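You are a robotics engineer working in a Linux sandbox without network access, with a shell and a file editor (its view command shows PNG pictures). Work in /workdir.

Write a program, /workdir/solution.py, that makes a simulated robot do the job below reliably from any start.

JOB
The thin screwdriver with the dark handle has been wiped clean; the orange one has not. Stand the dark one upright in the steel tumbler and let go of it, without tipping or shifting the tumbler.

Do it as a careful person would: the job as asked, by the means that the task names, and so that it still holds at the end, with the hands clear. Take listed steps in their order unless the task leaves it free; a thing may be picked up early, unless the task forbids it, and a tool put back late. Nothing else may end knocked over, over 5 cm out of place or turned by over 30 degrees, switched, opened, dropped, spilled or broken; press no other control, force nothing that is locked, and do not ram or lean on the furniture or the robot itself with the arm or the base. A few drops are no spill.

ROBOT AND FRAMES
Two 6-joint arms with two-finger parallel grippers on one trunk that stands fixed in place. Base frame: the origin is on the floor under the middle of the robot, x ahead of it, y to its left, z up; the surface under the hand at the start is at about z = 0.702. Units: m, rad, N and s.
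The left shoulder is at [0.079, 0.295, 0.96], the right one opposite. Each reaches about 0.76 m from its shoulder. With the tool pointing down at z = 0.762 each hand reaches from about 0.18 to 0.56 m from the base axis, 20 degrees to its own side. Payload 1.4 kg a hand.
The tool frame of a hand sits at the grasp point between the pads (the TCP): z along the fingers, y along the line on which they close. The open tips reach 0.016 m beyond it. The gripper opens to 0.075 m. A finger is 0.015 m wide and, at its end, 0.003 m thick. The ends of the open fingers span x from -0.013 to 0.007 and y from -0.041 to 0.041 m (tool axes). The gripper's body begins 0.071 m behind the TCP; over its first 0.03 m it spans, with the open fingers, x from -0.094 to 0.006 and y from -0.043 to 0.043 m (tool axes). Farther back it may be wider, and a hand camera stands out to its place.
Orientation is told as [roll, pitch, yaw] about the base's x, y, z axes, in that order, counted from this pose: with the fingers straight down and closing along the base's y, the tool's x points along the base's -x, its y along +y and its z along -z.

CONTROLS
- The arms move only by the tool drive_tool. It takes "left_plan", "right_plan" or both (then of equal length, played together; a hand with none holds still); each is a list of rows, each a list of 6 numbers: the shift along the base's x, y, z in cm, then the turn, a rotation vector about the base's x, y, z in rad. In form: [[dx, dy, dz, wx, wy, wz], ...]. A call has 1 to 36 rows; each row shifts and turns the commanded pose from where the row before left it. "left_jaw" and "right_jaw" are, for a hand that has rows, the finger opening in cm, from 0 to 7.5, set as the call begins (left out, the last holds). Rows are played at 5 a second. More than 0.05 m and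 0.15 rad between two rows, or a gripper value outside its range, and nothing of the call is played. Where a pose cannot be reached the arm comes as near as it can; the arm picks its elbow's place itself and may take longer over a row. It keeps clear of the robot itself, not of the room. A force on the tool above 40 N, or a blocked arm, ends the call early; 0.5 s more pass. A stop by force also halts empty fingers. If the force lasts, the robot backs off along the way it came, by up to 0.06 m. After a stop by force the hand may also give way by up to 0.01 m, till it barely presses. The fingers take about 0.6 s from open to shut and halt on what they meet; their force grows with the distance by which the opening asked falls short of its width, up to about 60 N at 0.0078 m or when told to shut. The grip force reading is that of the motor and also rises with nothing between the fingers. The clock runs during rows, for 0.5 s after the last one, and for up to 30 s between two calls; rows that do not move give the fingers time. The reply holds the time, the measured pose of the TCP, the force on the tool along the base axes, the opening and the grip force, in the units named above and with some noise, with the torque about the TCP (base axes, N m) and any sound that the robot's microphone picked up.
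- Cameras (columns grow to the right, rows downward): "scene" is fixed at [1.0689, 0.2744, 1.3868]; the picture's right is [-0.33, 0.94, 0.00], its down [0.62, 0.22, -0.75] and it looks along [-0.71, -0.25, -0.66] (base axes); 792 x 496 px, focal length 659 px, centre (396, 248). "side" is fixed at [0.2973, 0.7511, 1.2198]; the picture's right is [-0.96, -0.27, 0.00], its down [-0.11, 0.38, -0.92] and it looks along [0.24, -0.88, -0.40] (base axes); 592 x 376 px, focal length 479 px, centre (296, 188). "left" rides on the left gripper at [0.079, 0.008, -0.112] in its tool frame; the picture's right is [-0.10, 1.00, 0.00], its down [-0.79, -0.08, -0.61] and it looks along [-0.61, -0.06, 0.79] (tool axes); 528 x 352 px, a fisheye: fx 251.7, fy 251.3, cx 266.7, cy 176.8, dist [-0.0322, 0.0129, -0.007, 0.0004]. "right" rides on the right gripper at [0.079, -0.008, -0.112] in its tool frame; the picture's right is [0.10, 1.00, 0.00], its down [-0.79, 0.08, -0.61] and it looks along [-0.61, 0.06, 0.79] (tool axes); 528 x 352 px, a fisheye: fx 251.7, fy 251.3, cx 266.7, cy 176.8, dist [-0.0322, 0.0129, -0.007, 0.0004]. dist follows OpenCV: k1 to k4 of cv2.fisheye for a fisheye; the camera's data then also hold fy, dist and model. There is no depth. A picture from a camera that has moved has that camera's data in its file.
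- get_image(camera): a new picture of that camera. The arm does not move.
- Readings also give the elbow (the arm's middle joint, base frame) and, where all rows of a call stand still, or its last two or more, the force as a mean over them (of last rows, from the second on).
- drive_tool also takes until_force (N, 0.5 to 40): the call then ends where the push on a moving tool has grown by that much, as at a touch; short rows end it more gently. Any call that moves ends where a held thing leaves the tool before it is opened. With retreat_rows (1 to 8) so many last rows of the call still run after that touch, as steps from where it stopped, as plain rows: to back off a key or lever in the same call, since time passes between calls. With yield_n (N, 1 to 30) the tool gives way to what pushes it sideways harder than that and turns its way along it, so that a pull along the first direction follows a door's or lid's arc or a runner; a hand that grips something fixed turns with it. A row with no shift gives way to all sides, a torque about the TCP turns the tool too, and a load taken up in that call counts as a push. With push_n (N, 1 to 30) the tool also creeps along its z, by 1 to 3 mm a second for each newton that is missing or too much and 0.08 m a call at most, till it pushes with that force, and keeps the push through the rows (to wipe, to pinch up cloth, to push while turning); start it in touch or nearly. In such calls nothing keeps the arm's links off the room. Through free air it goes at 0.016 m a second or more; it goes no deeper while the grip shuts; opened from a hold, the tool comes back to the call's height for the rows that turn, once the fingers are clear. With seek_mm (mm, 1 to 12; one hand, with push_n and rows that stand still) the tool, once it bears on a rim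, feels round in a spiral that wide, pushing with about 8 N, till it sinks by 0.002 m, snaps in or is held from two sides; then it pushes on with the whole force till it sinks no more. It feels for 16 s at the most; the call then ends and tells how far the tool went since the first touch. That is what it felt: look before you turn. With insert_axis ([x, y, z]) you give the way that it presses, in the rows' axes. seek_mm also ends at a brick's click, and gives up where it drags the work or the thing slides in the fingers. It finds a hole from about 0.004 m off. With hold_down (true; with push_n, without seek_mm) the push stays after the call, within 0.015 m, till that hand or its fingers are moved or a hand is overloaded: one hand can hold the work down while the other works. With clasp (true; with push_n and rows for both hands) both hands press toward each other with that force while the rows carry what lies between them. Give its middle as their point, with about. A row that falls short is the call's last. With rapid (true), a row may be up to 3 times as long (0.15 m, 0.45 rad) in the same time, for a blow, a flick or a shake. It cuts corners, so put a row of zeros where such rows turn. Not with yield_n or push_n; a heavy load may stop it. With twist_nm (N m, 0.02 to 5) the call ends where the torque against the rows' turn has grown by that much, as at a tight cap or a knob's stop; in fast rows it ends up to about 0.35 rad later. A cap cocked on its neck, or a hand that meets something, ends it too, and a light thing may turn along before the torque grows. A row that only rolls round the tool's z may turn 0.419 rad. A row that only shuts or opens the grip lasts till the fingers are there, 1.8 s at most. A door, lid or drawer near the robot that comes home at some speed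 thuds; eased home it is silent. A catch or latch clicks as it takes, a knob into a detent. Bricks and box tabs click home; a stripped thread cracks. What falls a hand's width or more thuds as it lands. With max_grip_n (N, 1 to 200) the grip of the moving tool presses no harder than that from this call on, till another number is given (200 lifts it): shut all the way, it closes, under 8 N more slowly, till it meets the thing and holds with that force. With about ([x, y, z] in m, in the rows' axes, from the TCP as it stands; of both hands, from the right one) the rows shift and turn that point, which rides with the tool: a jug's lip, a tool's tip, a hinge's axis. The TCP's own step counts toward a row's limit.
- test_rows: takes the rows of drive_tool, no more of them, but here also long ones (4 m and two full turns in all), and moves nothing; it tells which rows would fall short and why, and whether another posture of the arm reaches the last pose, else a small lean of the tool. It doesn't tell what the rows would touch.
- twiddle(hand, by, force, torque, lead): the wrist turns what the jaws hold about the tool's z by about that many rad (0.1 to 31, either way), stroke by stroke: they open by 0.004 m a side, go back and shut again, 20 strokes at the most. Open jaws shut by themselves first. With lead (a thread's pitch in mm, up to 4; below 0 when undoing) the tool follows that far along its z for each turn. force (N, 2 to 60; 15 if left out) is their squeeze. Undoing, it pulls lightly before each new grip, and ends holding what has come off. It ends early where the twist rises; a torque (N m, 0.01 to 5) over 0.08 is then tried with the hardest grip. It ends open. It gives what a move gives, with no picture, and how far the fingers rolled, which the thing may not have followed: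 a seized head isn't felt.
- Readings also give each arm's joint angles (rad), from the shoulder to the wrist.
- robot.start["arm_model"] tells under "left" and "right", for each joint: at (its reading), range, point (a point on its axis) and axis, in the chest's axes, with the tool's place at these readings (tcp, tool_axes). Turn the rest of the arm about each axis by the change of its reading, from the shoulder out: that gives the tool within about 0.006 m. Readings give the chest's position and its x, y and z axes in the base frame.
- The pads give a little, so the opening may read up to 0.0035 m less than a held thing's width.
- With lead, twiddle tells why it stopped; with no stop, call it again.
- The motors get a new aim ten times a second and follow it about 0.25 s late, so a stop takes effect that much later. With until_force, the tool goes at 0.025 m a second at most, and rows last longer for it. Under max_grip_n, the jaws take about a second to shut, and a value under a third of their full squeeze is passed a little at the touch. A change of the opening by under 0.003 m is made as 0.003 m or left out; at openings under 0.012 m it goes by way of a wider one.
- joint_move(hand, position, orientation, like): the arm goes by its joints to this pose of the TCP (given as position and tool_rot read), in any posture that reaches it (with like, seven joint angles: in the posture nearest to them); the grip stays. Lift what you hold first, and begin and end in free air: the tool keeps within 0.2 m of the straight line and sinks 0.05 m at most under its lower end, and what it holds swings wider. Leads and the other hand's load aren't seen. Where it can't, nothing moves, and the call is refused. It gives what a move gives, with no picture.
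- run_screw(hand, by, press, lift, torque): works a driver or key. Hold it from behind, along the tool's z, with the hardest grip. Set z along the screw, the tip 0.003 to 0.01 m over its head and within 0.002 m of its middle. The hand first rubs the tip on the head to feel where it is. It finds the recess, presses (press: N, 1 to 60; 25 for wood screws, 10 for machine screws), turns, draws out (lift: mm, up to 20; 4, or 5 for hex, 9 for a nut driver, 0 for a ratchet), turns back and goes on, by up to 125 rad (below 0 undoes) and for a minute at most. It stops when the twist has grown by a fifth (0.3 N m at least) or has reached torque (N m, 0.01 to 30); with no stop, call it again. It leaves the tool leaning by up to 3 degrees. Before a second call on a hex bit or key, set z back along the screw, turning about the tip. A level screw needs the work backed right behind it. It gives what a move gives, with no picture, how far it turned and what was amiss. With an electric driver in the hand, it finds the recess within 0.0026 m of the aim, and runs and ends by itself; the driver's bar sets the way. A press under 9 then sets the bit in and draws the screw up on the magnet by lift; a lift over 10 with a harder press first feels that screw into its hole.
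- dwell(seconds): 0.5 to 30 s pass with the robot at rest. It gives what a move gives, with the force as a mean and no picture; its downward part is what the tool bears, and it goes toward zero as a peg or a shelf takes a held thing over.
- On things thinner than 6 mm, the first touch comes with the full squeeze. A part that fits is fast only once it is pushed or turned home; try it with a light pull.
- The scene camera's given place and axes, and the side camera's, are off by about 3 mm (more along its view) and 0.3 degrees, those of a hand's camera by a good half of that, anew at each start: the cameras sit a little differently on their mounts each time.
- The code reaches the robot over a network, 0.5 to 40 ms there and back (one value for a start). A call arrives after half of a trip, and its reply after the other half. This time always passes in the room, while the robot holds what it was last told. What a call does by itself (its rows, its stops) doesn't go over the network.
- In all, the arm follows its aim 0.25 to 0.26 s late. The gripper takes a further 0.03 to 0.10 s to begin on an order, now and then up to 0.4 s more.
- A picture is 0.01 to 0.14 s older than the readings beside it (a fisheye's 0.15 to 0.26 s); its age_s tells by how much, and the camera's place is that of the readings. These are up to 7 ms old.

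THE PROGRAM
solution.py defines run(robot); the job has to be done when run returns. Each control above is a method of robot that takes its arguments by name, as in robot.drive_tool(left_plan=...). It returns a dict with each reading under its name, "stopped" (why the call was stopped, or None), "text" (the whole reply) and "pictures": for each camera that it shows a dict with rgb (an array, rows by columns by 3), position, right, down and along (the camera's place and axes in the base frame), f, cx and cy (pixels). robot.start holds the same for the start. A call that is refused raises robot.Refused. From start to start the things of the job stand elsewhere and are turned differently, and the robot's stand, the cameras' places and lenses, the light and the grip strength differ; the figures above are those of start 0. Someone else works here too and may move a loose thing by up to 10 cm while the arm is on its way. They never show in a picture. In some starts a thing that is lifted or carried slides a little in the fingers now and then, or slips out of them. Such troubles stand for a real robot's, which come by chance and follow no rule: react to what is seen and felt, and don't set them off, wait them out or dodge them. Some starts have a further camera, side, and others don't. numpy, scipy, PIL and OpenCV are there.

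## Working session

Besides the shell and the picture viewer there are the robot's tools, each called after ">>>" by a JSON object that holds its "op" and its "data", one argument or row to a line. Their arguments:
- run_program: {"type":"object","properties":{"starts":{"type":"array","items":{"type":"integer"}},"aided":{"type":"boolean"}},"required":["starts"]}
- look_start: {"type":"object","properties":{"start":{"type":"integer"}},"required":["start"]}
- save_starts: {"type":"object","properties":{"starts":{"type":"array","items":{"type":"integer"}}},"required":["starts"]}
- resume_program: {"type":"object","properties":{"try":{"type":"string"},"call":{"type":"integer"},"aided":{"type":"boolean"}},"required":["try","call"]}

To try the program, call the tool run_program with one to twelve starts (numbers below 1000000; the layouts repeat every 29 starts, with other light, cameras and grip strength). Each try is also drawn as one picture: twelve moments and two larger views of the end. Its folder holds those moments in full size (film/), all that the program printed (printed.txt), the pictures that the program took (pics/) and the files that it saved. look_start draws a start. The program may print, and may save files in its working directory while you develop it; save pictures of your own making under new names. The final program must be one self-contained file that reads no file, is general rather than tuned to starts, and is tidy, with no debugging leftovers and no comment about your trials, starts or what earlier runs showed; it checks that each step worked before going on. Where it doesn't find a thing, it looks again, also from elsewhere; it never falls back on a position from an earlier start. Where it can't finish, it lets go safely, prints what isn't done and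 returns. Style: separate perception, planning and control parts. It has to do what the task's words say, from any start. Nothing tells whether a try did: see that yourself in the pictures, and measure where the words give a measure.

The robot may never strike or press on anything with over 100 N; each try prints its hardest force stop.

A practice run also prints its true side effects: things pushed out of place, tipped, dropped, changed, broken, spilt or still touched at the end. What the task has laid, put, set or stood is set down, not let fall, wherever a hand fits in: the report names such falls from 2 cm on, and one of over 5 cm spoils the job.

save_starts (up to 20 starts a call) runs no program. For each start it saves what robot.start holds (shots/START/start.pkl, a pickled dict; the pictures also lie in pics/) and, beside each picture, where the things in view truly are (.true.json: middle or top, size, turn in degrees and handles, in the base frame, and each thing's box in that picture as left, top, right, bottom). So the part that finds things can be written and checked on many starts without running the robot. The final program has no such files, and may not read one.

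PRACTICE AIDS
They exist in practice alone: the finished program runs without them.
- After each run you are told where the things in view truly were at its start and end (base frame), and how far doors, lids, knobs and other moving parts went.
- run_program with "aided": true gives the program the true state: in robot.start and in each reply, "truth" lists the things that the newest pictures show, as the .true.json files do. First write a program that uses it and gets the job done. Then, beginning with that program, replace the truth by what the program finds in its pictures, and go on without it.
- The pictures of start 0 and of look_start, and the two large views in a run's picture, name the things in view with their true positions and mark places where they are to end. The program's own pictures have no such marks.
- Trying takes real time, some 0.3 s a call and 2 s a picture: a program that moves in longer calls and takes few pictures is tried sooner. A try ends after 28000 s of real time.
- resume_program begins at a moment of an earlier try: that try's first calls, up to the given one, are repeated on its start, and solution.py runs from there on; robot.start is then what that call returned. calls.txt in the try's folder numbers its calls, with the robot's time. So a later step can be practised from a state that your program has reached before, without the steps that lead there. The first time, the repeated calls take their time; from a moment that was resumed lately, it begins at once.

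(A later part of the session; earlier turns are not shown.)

```bash
cd /workdir && wc -l src/*.py && cat src/a_head.py src/b_perc.py
```

```text
   71 src/a_head.py
  608 src/b_perc.py
  442 src/c_plan.py
  194 src/d_ctrl.py
  342 src/e_job.py
 1657 total
"""Stand the thin dark screwdriver in the steel tumbler, tip down."""

import copy
import itertools
from contextlib import contextmanager, suppress
from dataclasses import dataclass, replace

import cv2
import numpy as np
from scipy.ndimage import map_coordinates
from scipy.optimize import least_squares
from scipy.spatial.distance import cdist
from scipy.spatial.transform import Rotation

# Sizes of the things, in m.
TABLE_Z = 0.702
DRIVER_LENGTH = 0.14
HANDLE_LENGTH = 0.072
HANDLE_RADIUS = 0.0075
AXIS_Z = TABLE_Z + 0.007
TUMBLER_RADIUS = 0.04
RIM_RADIUS = 0.0385
RIM_Z = TABLE_Z + 0.1
TUMBLER_FLOOR_Z = TABLE_Z + 0.009
LAP_TABLE_Z = TABLE_Z + 0.24
# The screwdriver's radius along its length, from the end of its handle.
DRIVER_PROFILE = 0.001 * np.array([
    (0, 0), (0.5, 2.6), (2, 5), (4.5, 6.7), (7.3, 7.3), (14, 7.3), (21, 7.3), (28, 7.3), (33, 7.3), (38, 7.3),
    (42, 7.1), (45, 6.3), (48, 5.4), (51, 5.2), (54, 5.5), (58, 6.8), (62, 7), (66, 7), (70, 7), (72, 6), (72, 1.6),
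    (79, 1.6), (86, 1.6), (93, 1.6), (100, 1.6), (108, 1.6), (116, 1.6), (124, 1.6), (132, 1.6), (140, 1.6)])
# The tumbler's radius below its rim.
TUMBLER_PROFILE = np.linspace([0.001, TUMBLER_RADIUS], [0.036, TUMBLER_RADIUS - 0.0012], 11)

HANDS = ("left", "right")
UP = np.array([0.0, 0.0, 1.0])
TOOL_DOWN = np.diag([-1.0, 1.0, -1.0])


def unit(v):
    return v / np.linalg.norm(v, axis=-1, keepdims=True)


def heading(yaw):
    """Level unit vector(s) of the given yaw."""
    return np.stack([np.cos(yaw), np.sin(yaw), np.zeros_like(yaw)], -1)


def turn(axis, angle):
    """Rotation matrix (or a stack of them) about a unit axis."""
    cross = np.cross(np.eye(3), axis)
    angle = np.asarray(angle)[..., None, None]
    return np.eye(3) + np.sin(angle) * cross + (1 - np.cos(angle)) * (cross @ cross)


def rotation_vector(matrix):
    return Rotation.from_matrix(matrix).as_rotvec()


def wrap(angle):
    return (angle + np.pi) % (2 * np.pi) - np.pi


def ticks(reach, step):
    """Evenly spaced values from -reach to reach."""
    return step * np.arange(-round(reach / step), round(reach / step) + 1)


def combinations(*ranges):
    return [values.ravel() for values in np.meshgrid(*ranges, indexing="ij")]


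# ----------------------------------------------------------------------------
# Perception
# ----------------------------------------------------------------------------

class View:
    """A picture together with the pose and the lens of its camera."""

    def __init__(self, picture):
        self.rgb = np.ascontiguousarray(picture["rgb"], dtype=np.uint8)
        self.position = np.array(picture["position"], float)
        axes = np.array([picture["right"], picture["down"], picture["along"]], float).T
        self.axes = Rotation.from_matrix(axes).as_matrix()
        self.focal = np.array([picture["f"], picture.get("fy", picture["f"])], float)
        self.centre = np.array([picture["cx"], picture["cy"]], float)
        self.fisheye = picture.get("model") == "fisheye"
        self.distortion = np.r_[np.asarray(picture["dist"])[::-1], 1.0] if self.fisheye else None
        self.usable = np.zeros(self.rgb.shape[:2], np.uint8)
        self.usable[2:-2, 2:-2] = 1
        if self.fisheye:
            rows, columns = np.indices(self.usable.shape)
            off_axis = np.hypot(columns - self.centre[0], rows - self.centre[1]) / self.focal[0]
            self.usable[off_axis > 1.03] = 0

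    def showing(self, picture):
        """A newer picture from the same camera, which has not moved."""
        view = copy.copy(self)
        view.rgb = np.ascontiguousarray(picture["rgb"], dtype=np.uint8)
        return view

    def without(self, *solids):
        """The same view, blind where it shows these convex solids (each given by its corners)."""
        view = copy.copy(self)
        view.usable = self.usable.copy()
        for corners in solids:
            if ((corners - self.position) @ self.axes[:, 2]).min() > 0.01:
                outline = cv2.convexHull(np.clip(self.project(corners), -5000, 5000).astype(np.int32))
                cv2.fillConvexPoly(view.usable, outline, 0)
                cv2.polylines(view.usable, [outline], True, 0, 7)
        return view

    def unmasked(self):
        view = copy.copy(self)
        view.usable = np.ones_like(self.usable)
        return view

    def behind(self, centres, radii, distance=np.inf):
        """The same view, blind where it shows those of these spheres that are nearer than distance."""
        view = copy.copy(self)
        view.usable = self.usable.copy()
        for pixel, depth, radius in zip(self.project(centres), (centres - self.position) @ self.axes[:, 2], radii):
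            if radius < depth < distance:
                cv2.circle(view.usable, np.rint(pixel).astype(int).tolist(), int(self.focal[0] * radius / depth), 0, -1)
        return view

    def moved(self, change):
        """The same picture with its camera shifted by change[:3] and turned by change[3:]."""
        view = copy.copy(self)
        view.position = self.position + change[:3]
        view.axes = Rotation.from_rotvec(change[3:]).as_matrix() @ self.axes
        return view

    def project(self, points):
        local = (points - self.position) @ self.axes
        if not self.fisheye:
            return self.centre + self.focal * local[..., :2] / np.maximum(local[..., 2:], 1e-3)
        radius = np.hypot(local[..., 0], local[..., 1]) + 1e-9
        angle = np.arctan2(radius, local[..., 2])
        bent = angle * np.polyval(self.distortion, np.minimum(angle, 1.5) ** 2)
        return self.centre + self.focal * local[..., :2] * (bent / radius)[..., None]

    def sample(self, points):
        """Colours at a grid of points in space, and which of the points the picture covers."""
        pixels = np.clip(self.project(points), -9, 9999).astype(np.float32)
        colours = cv2.remap(self.rgb, pixels, None, cv2.INTER_LINEAR).astype(np.float32)
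        return colours, cv2.remap(self.usable, pixels, None, cv2.INTER_NEAREST) > 0

    def steepness(self, points):
        """Sine of the angle at which the camera looks down on the points."""
        return unit(self.position - points)[..., 2]


def gripper_solids(opening):
    """The two fingers and the gripper's body, as corners in the tool frame."""
    finger = np.array([(0.007, 0, 0.017), (-0.01, 0, 0.017), (0.007, 0.004, 0.017), (0.008, 0, -0.06),
                       (0.008, 0.024, -0.06), (-0.094, 0, -0.053), (-0.094, 0.024, -0.053)])
    finger += [0, opening / 2, 0]
    body = np.array(list(itertools.product((0.009, -0.094), (-0.058, 0, 0.058), (-0.056, -0.16))))
    return finger, finger * [1, -1, 1], body


def tumbler_solid(rim):
    ring = rim + (TUMBLER_RADIUS + 0.002) * heading(np.linspace(0, 2 * np.pi, 16))
    return np.vstack([ring, ring - (RIM_Z - TABLE_Z) * UP])


def level_grid(centre, z, half_size, step, yaw=0.0):
    """A square of points at height z; its columns run along the heading of yaw."""
    along, across = np.meshgrid(ticks(half_size, step), ticks(half_size, step))
    origin = np.array([centre[0], centre[1], z])
    return origin + along[..., None] * heading(yaw) + across[..., None] * heading(yaw + np.pi / 2)


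def shifted(image, columns, rows):
    """The image as seen from so many (fractional) pixels farther on."""
    matrix = np.float32([[1, 0, -columns], [0, 1, -rows]])
    return cv2.warpAffine(image, matrix, image.shape[1::-1], borderMode=cv2.BORDER_REPLICATE)


def masked_blur(image, mask, sigma):
    weight = mask.astype(np.float32)
    total = cv2.GaussianBlur(weight, (0, 0), sigma) + 1e-6
    if image.ndim == 3:
        weight, total = weight[..., None], total[..., None]
    return cv2.GaussianBlur(image * weight, (0, 0), sigma) / total


WORK_CENTRE = np.array([0.53, -0.08])
WORK_HALF_SIZE = 0.5


class ClothMap:
    """A top-down map of the table cloth's print, in the frame of the scene camera.

    Matching a picture against it gives the true pose of the camera that took it.
    """

    STEP = 0.002
    PATCH = 14

    def __init__(self, scene_view):
        self.points = level_grid(WORK_CENTRE, TABLE_Z, WORK_HALF_SIZE + 0.06, self.STEP)
        self.total = np.zeros(self.points.shape, np.float32)
        self.weight = np.zeros(self.points.shape[:2], np.float32)
        self.flat = np.zeros(self.points.shape[:2], np.uint8)
        self.depth = np.zeros(self.points.shape[:2], np.float32)
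        self.add(scene_view)

    def pattern(self, view):
        """Band-passed colour of the cloth as seen in the view, and where it is seen."""
        colours, seen = view.sample(self.points)
        seen &= view.steepness(self.points) > 0.28
        red, green, blue = np.moveaxis(colours, -1, 0)
        level = red + green + blue + 90
        tones = np.stack([(green + blue - 2 * red) / level, 1.5 * (green - blue) / level,
                          0.25 * np.log(level)], -1)
        if seen.any():
            bright = (red > 2.2 * np.percentile(red[seen], 20) + 20).astype(np.uint8)
            bare = cv2.morphologyEx(bright, cv2.MORPH_OPEN, np.ones((13, 13), np.uint8))
            seen &= cv2.dilate(bare, np.ones((5, 5), np.uint8)) == 0
        return (masked_blur(tones, seen, 0.8) - masked_blur(tones, seen, 6)) * seen[..., None], seen

    def add(self, view):
        pattern, seen = self.pattern(view)
        self.total += pattern
        self.weight += seen

    def matches(self, view, reach):
        """Where patches of the cloth lie by the view's pose, and where they lie in the map."""
        pattern, seen = self.pattern(view)
        mean = self.total / np.maximum(self.weight, 1)[..., None]
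        half, window = self.PATCH, (2 * self.PATCH + 1,) * 2
        worthwhile = ((cv2.blur(seen.astype(np.float32), window) > 0.85)
                      & (cv2.blur(np.minimum(self.weight, 1), window) > 0.3)
                      & (cv2.blur((pattern[..., :2] ** 2).sum(-1), window) > 0.02 ** 2))
        wide = half + reach
        guessed, found = [], []
        for row, column in itertools.product(range(wide, len(mean) - wide, 10), repeat=2):
            if not worthwhile[row, column]:
                continue
            fit = cv2.matchTemplate(mean[row - wide:row + wide + 1, column - wide:column + wide + 1],
                                    pattern[row - half:row + half + 1, column - half:column + half + 1],
                                    cv2.TM_CCORR_NORMED)
            _, best, _, (u, v) = cv2.minMaxLoc(fit)
            if best > 0.55 and 0 < u < 2 * reach and 0 < v < 2 * reach:
                offset = [u - reach + peak_offset(fit[v, u - 1:u + 2]),
                          v - reach + peak_offset(fit[v - 1:v + 2, u]), 0]
                guessed.append(self.points[row, column])
                found.append(self.points[row, column] + self.STEP * np.array(offset))
        return np.array(guessed), np.array(found)

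    def register(self, view, reach=25):
        """The view with its camera's pose corrected, or None if too little cloth is recognised."""
        spread = np.repeat([0.02, 0.08], 3)
        change = np.zeros(6)
        for search in (reach, 6, 3):
            guessed, found = self.matches(view.moved(change), search)
            if len(found) < 15:
                return None
            current = view.moved(change)
            rays = (guessed - current.position) @ current.axes

            def misfit(trial):
                moved = view.moved(trial)
                aims = rays @ moved.axes.T
                hits = moved.position + aims * ((TABLE_Z - moved.position[2]) / aims[:, 2:])
                return (hits - found)[:, :2]

            if search == reach:
                change = consensus(misfit, spread)
            for tolerance in (0.008, 0.004, 0.003):
                good = np.linalg.norm(misfit(change), axis=1) < tolerance
                change = least_squares(
                    lambda trial: np.r_[misfit(trial)[good].ravel() / 0.002, trial / spread], change).x
        if good.sum() < max(15, 0.5 * len(found)) or np.abs(change / spread).max() > 2.5:
            return None
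        self.confirm(found[good])
        return view.moved(change)

    def cells(self, points):
        index = np.rint((points[..., :2] - self.points[0, 0, :2]) / self.STEP).astype(int)
        return np.moveaxis(np.clip(index, 0, len(self.points) - 1), -1, 0)

    def confirm(self, points):
        """Note that two views agree on level cloth at these points."""
        columns, rows = self.cells(points)
        self.flat[rows, columns] = 1

        def distance(mask):
            return self.STEP * cv2.distanceTransform(mask.astype(np.uint8), cv2.DIST_L2, 5)

        grown = distance(self.flat == 0) < 0.08
        table = distance(grown) > 0.065
        self.depth = distance(table) - distance(~table)

    def depth_inside(self, points):
        """How far the points lie within the level cloth recognised so far (below 0: outside)."""
        columns, rows = self.cells(points)
        return self.depth[rows, columns]


def peak_offset(three):
    """Sub-pixel place of a peak, from its value and those of its two neighbours."""
    return 0.5 * (three[0] - three[2]) / (three[0] + three[2] - 2 * three[1] - 1e-9)


def consensus(misfit, spread, trials=400):
    """The small change of pose that most matches agree with (RANSAC, linearised)."""
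    base = misfit(np.zeros(6))
    slope = np.stack([(misfit(1e-4 * axis) - base) / 1e-4 for axis in np.eye(6)], -1)
    picks = np.random.default_rng(0).integers(len(base), size=(trials, 3))
    a, b = slope[picks].reshape(trials, 6, 6), base[picks].reshape(trials, 6, 1)
    a_t = a.transpose(0, 2, 1)
    changes = -np.linalg.solve(a_t @ a + np.diag((0.003 / spread) ** 2), a_t @ b)[..., 0]
    errors = np.linalg.norm(base + np.einsum("nij,tj->tni", slope, changes), axis=-1)
    return changes[(errors < 0.006).sum(1).argmax()]


@dataclass
class Lying:
    """The screwdriver on the table: its middle, and the yaw from handle to tip."""
    middle: np.ndarray
    yaw: float
    score: float = 0.0

    def point(self, from_butt):
        return self.middle + (from_butt - DRIVER_LENGTH / 2) * heading(self.yaw)

    def distance(self, other):
        """How far apart the two lie at their ends."""
        return max(np.linalg.norm(self.point(end) - other.point(end)) for end in (0, DRIVER_LENGTH))


def colour_cues(view, points):
    """Log of red, likeness to the dark handle's brown, likeness to orange, and coverage."""
    colours, seen = view.sample(points)
    seen &= view.steepness(points) > 0.25
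    if seen.sum() < 100:
        return np.zeros(seen.shape + (4,), np.float32)
    red, green, blue = np.moveaxis(np.log(colours + 8), -1, 0)
    warmth = masked_blur(red - green, seen, 1.0)
    grey = seen & (red < np.percentile(red[seen], 60)) & (np.abs(warmth) < 0.1)
    grey = grey if grey.any() else seen
< truncated lines 351-388 >
...handle + shaft) + 0.4 * np.minimum(handle, shaft)


def best_driver_fit(cues, points, step, yaws, slack, least_seen, allowed):
    """The best fit over all pixels of a top-down grid and the given yaws."""
    size = len(cues)
    middle = ((size - 1) / 2,) * 2
    best = None
    for yaw in yaws:
        matrix = cv2.getRotationMatrix2D(middle, np.degrees(yaw), 1)
        likeness = driver_likeness(cv2.warpAffine(cues, matrix, (size, size)), step, slack, least_seen)
        mask = cv2.warpAffine(allowed, matrix, (size, size))
        _, score, _, (column, row) = cv2.minMaxLoc(likeness, mask)
        if best is None or score > best.score:
            offset = (column - middle[0]) * heading(yaw) + (row - middle[1]) * heading(yaw + np.pi / 2)
            best = Lying(points[size // 2, size // 2] + step * offset, wrap(yaw), score)
    return best


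def find_driver(view, may_lie_at, centre=WORK_CENTRE, half_size=WORK_HALF_SIZE):
    """The most likely place of the dark screwdriver on the table, in one view."""
    step = 0.0014
    points = level_grid(centre, AXIS_Z, half_size, step)
    allowed = may_lie_at(points).astype(np.uint8)
    rough = best_driver_fit(colour_cues(view, points), points, step, np.radians(range(0, 360, 5)), 1, 0.7, allowed)
    step = 0.0008
    points = level_grid(rough.middle, AXIS_Z, 0.11, step)
    near = (np.linalg.norm(points - rough.middle, axis=-1) < 0.02).astype(np.uint8)
    yaws = rough.yaw + np.radians(np.arange(-6, 6.1, 0.75))
    return best_driver_fit(colour_cues(view, points), points, step, yaws, 0, 0.45, near)


def find_tumbler(view, may_stand_at, centre=WORK_CENTRE, half_size=WORK_HALF_SIZE):
    """The middle of the tumbler's rim, found as a thin bright ring, and how well the ring fits."""
    step = 0.00125
    points = level_grid(centre, RIM_Z, half_size, step)
    colours, seen = view.sample(points)
    seen = cv2.erode((seen & (view.steepness(points) > 0.15)).astype(np.float32), np.ones((9, 9)))
    level = cv2.GaussianBlur(np.log(colours[..., 0] + 12), (0, 0), 0.7)
    slope_y, slope_x = np.gradient(level)
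    strength = cv2.GaussianBlur(slope_x ** 2 + slope_y ** 2, (0, 0), 1.2) + 0.03 ** 2
    grain = [cv2.GaussianBlur(part, (0, 0), 1.2) / strength
             for part in (slope_x ** 2 - slope_y ** 2, 2 * slope_x * slope_y)]
    angles = np.linspace(0, np.pi, 24, endpoint=False)
    total, count = np.zeros_like(level), np.zeros_like(level)
    for angle in angles:
        x, y, _ = heading(angle) / step
        beside = np.maximum(shifted(level, 0.004 * x, 0.004 * y), shifted(level, -0.004 * x, -0.004 * y))
        ridge = np.clip((level - beside) / 0.3, 0, 1)
        tangent = grain[0] * float(np.cos(2 * angle)) + grain[1] * float(np.sin(2 * angle))
        evidence = 0.5 * (ridge + tangent) * seen
        for radius in (RIM_RADIUS, -RIM_RADIUS):
            total += shifted(evidence, radius * x, radius * y)
            count += shifted(seen, radius * x, radius * y)
    likeness = cv2.GaussianBlur(total / np.maximum(count, 1.4 * len(angles)), (0, 0), 0.7)
    _, score, _, (column, row) = cv2.minMaxLoc(likeness, may_stand_at(points).astype(np.uint8))
    return points[row, column], score


def find_orange_things(view):
    """Points on whatever orange lies on the table: the other screwdriver, to be kept clear of."""
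    step = 0.002
    points = level_grid(WORK_CENTRE, AXIS_Z + 0.003, WORK_HALF_SIZE, step)
    orange = (colour_cues(view, points)[..., 2] > 0.5).astype(np.uint8)
    count, labels = cv2.connectedComponents(cv2.morphologyEx(orange, cv2.MORPH_CLOSE, np.ones((3, 3))))
    found = [np.zeros((0, 3))]
    for label in range(1, count):
        blob = points[labels == label]
        if 0.0004 < len(blob) * step ** 2 < 0.004:
            spreads, directions = np.linalg.eigh(np.cov(blob.T))
            if 0.03 < np.sqrt(12 * spreads[2]) < 0.1:
                found.append(blob.mean(0) + np.linspace(-0.06, 0.06, 7)[:, None] * directions[:, 2])
    return np.vstack(found)


class Edges:
    """How clearly a picture shows an edge at each pixel, and which way that edge runs."""

    def __init__(self, view):
        self.view = view
        down, right = np.gradient(cv2.GaussianBlur(view.rgb.astype(np.float32), (0, 0), 0.8), axis=(0, 1))
        strongest_near = cv2.dilate((right ** 2 + down ** 2).mean(-1), np.ones((5, 5))) + 2.0 ** 2
        self.grain = [view.usable * part.mean(-1) / strongest_near
                      for part in (down ** 2 - right ** 2, -2 * right * down)]

    def support(self, lines):
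        """From -1 to 1, how well edges follow each set of lines (sets by lines by points in space)."""
        pixels = self.view.project(lines)
        columns, rows = np.moveaxis(pixels[..., 1:, :] + pixels[..., :-1, :], -1, 0) / 2
        x, y = np.moveaxis(unit(np.diff(pixels, axis=-2) + 1e-9), -1, 0)
        straight, oblique = (map_coordinates(part, [rows, columns], order=1) for part in self.grain)
        return (straight * (x * x - y * y) + oblique * 2 * x * y).mean((-2, -1))


def outline(profile, origin, direction, eye):
    """The two sides of a turned shape (or of a stack of them) as seen from the eye."""
    axis = origin[..., None, :] + profile[:, :1] * direction[..., None, :]
    aside, radius = np.cross(direction[..., None, :], axis - eye), profile[:, 1:]
    across = radius * aside / np.sqrt(np.maximum((aside ** 2).sum(-1, keepdims=True) - radius ** 2, 1e-6))
    return np.stack([axis + across, axis - across], -3)


def fit_rim(edges, guess, reach):
    """The middle of the tumbler's rim, searched for up to reach beside a guess, and how well it fits."""
    eye = edges.view.position
    away = unit((guess - eye) * [1, 1, 0])
    frame = np.array([away, np.cross(UP, away), UP])
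    ring = RIM_RADIUS * heading(np.linspace(0, 2 * np.pi, 37))
    rim = guess
    for grid in ((ticks(0.009, 0.003), ticks(reach, 0.001), ticks(0.01, 0.001)),
                 (ticks(0.002, 0.001), ticks(0.001, 0.0003), ticks(0.001, 0.0003))):
        places = rim + np.stack(combinations(*grid), -1) @ frame
        walls = outline(TUMBLER_PROFILE, places, -UP, eye)
        scores = (edges.support(places[:, None, None] + ring) + edges.support(walls)) / 2
        best = np.argmax(scores - 0.06 * ((places - guess) @ away / 0.008) ** 2)
        rim = places[best]
    return rim, scores[best]


def warmer_than_flanks(view, butts, directions):
    """From -1 to 1, how much browner than what lies beside it each guess at the handle looks."""
    red, green, _ = np.moveaxis(np.log(cv2.GaussianBlur(view.rgb.astype(np.float32), (0, 0), 0.8) + 8), -1, 0)
    warmth = np.clip(red - green, -0.05, 0.45) * view.usable

    def sampled(radius):
        profile = np.c_[np.linspace(0.005, 0.045, 9), np.full(9, radius)]
        columns, rows = np.moveaxis(view.project(outline(profile, butts, directions, view.position)), -1, 0)
        return map_coordinates(warmth, [rows, columns], order=1)

    return np.clip((sampled(0.004).min(-2) - sampled(0.011).max(-2)) / 0.08, -1, 1).mean(-1)


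def stands_in_tumbler(views, rim):
    """Whether the views agree on a handle that leans on the rim, with its tip on the tumbler's floor."""
    azimuth, radius, x, y = combinations(np.radians(np.arange(0, 360, 3)), [0.029, 0.031], *[ticks(0.03, 0.006)] * 2)
    inside = np.hypot(x, y) < 0.035
    tips = np.c_[x, y, np.full(len(x), TUMBLER_FLOOR_Z - RIM_Z)][inside]
    directions = unit(tips - (radius[:, None] * heading(azimuth))[inside])
    scores = []
    for edges in map(Edges, views):
        own_rim, score = fit_rim(edges, rim, 0.008)
        if score > 0.2:
            butts = own_rim + tips - DRIVER_LENGTH * directions
            sides = outline(DRIVER_PROFILE[:11], butts, directions, edges.view.position)
            scores.append(edges.support(sides) + 0.7 * warmer_than_flanks(edges.view, butts, directions))
    return bool(scores) and np.sum(scores, 0).max() / np.sqrt(len(scores)) > 0.8


@dataclass
class Held:
    """The screwdriver in the tool frame: the end of its handle and its direction to the tip."""
    butt: np.ndarray
    direction: np.ndarray

    @classmethod
    def of(cls, lying, tcp, tool):
        """Just gripped where it lay; the pads have drawn it into the plane between them."""
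        in_plane = np.array([1.0, 0.0, 1.0])
        return cls(in_plane * ((lying.point(0.0) - tcp) @ tool), unit(in_plane * (heading(lying.yaw) @ tool)))

    @property
    def lean(self):
        """Its angle from square to the fingers, toward the way they point."""
        return np.arctan2(self.direction[2], self.direction[0])

    def point(self, from_butt):
        return self.butt + np.multiply.outer(from_butt, self.direction)

    def lying_below(self, tcp, tool):
        middle, direction = tcp + tool @ self.point(DRIVER_LENGTH / 2), tool @ self.direction
        return Lying(np.r_[middle[:2], AXIS_Z], np.arctan2(direction[1], direction[0]))


def fit_held(held, tcp, tool, own_view, other_views):
    """How the screwdriver sits in the fingers now.

    The hand's own picture shows how far it has slid; views from elsewhere show how far it has swung.
    """
    swings = np.radians(np.arange(-30, 61, 1.5))
    slides, offsets = combinations(ticks(0.018, 0.001), ticks(0.003, 0.0005))
    pinch = -held.butt[0] / held.direction[0]
    own, others = Edges(own_view.unmasked()), [Edges(view) for view in other_views]
    nudges = np.stack(combinations(ticks(0.004, 0.0005), ticks(0.004, 0.0005), [0.0]), -1)
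    fits = []
    for swing in swings:
        direction = turn(np.array([0.0, -1.0, 0.0]), swing) @ held.direction
        butts = held.point(pinch) * [1, 0, 1] + np.outer(slides - pinch, direction) + np.outer(offsets, [0, 1, 0])
        scores = own.support(outline(DRIVER_PROFILE[:-4], tcp + butts @ tool.T, tool @ direction, own_view.position))
        best = np.argmax(scores - 0.04 * np.minimum(np.abs(slides) / 0.008, 1))
        total = 0.5 * scores[best] - 0.08 * min(abs(swing) / 0.2, 1)
        for edges in others:
            origins = tcp + tool @ butts[best] + nudges @ edges.view.axes.T
            total += edges.support(outline(DRIVER_PROFILE, origins, tool @ direction, edges.view.position)).max()
        fits.append((total, Held(butts[best], direction)))
    return max(fits, key=lambda fit: fit[0])[1]


class LapTable:
    """The front edge of the raised lap table, voted for by every view of its bright top."""

    STEP = 0.004
    NORMALS = heading(np.radians(np.arange(90, 270, 1.0)))
    OFFSETS = np.arange(-0.5, 0.1, STEP)

    def __init__(self):
        self.votes = np.zeros((len(self.NORMALS), len(self.OFFSETS) - 1), np.float32)
        self.normal, self.offset = None, None

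    def add(self, view, weight=1.0):
        points = level_grid(WORK_CENTRE + [0.2, -0.1], LAP_TABLE_Z, 0.6, self.STEP)
        colours, seen = view.sample(points)
        seen &= view.steepness(points) > 0.12
        red, green, _ = np.moveaxis(colours, -1, 0)
        top = (seen & (red > 165) & (green > 175) & (green > 0.93 * red)).astype(np.uint8)
        top = cv2.morphologyEx(top, cv2.MORPH_CLOSE, np.ones((3, 3)))
        top = cv2.morphologyEx(top, cv2.MORPH_OPEN, np.ones((5, 5))).astype(np.float32)
        dark = (seen & (cv2.blur(red, (5, 5)) < 115)).astype(np.float32)
        border = (top > cv2.erode(top, np.ones((3, 3)))) & (cv2.erode(seen.astype(np.uint8), np.ones((5, 5))) > 0)
        for votes, normal in zip(self.votes, self.NORMALS):
            x, y, _ = normal / self.STEP
            facing = (border & (shifted(top, -0.012 * x, -0.012 * y) > 0.5)
                      & (shifted(top, 0.012 * x, 0.012 * y) < 0.5) & (shifted(dark, 0.07 * x, 0.07 * y) > 0.5))
            offsets = (points[facing][:, :2] - WORK_CENTRE) @ normal[:2]
            votes += weight * self.STEP / np.abs(normal).sum() * np.histogram(offsets, self.OFFSETS)[0]
        _, length, _, (column, row) = cv2.minMaxLoc(3 * cv2.blur(cv2.blur(self.votes, (3, 1)), (1, 3)))
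        if length > 0.2:
            self.normal, self.offset = self.NORMALS[row], self.OFFSETS[column] + self.STEP / 2

    @property
    def found(self):
        return self.normal is not None

    def ahead(self, points):
        """How far the points lie in front of the edge, on the robot's side."""
        if not self.found:
            return np.full(points.shape[:-1], 1.0)
        return (points[..., :2] - WORK_CENTRE) @ self.normal[:2] - self.offset


@dataclass
class World:
    """What is known of the table and the things on it, in the frame of the cloth's map."""
    cloth: ClothMap
    lap_table: LapTable
    orange: np.ndarray
    rim: np.ndarray = None
    tumbler_may_be_filled: bool = False

    DRIVER_THRESHOLD = 0.5
    TUMBLER_THRESHOLD = 0.4

    @classmethod
    def seen_in(cls, scene_view):
        world = cls(ClothMap(scene_view), LapTable(), np.zeros((0, 3)))
        world.lap_table.add(scene_view, weight=2.0)
        return world

    def extend_maps(self, view):
        self.cloth.add(view)
        self.lap_table.add(view)

    def on_table(self, points, leeway):
        return (self.cloth.depth_inside(points) > -leeway) & (self.lap_table.ahead(points) > -0.05)

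    def hide_tumbler(self, view):
        return view if self.rim is None else view.without(tumbler_solid(self.rim))

    def spot_tumbler(self, views, centre=WORK_CENTRE, half_size=WORK_HALF_SIZE):
        """The middle of the tumbler's rim by the view that shows it best, or None."""
        fits = [find_tumbler(view, lambda points: self.on_table(points, 0.15), centre, half_size) for view in views]
        rim, score = max(fits, key=lambda fit: fit[1])
        return rim if score > self.TUMBLER_THRESHOLD else None

    def follow_tumbler(self, views):
        """Whether these views show that the tumbler has been moved; if so, note its new place."""
        rim = self.spot_tumbler(views, self.rim, 0.18)
        moved = rim is not None and np.linalg.norm(rim - self.rim) > 0.02
        if moved:
            self.rim = rim
        return moved

    def spot_driver(self, views, centre=WORK_CENTRE, half_size=WORK_HALF_SIZE, not_at=()):
        """The dark screwdriver as it lies in the view that shows it best, or None."""
        def may_lie_at(points):
            return np.all([self.on_table(points, 0.1)]
                          + [np.linalg.norm(points - place, axis=-1) > 0.03 for place in not_at], 0)

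        fits = [find_driver(self.hide_tumbler(view), may_lie_at, centre, half_size) for view in views]
        lying = max(fits, key=lambda fit: fit.score)
        return lying if lying.score > self.DRIVER_THRESHOLD else None

    def follow_orange(self, views):
        """Update the orange screwdriver's place, keeping the old one where no view shows it."""
        points = np.vstack([find_orange_things(self.hide_tumbler(view)) for view in views])
        points = points[self.on_table(points, 0.15)]
        if len(points):
            self.orange = points
```

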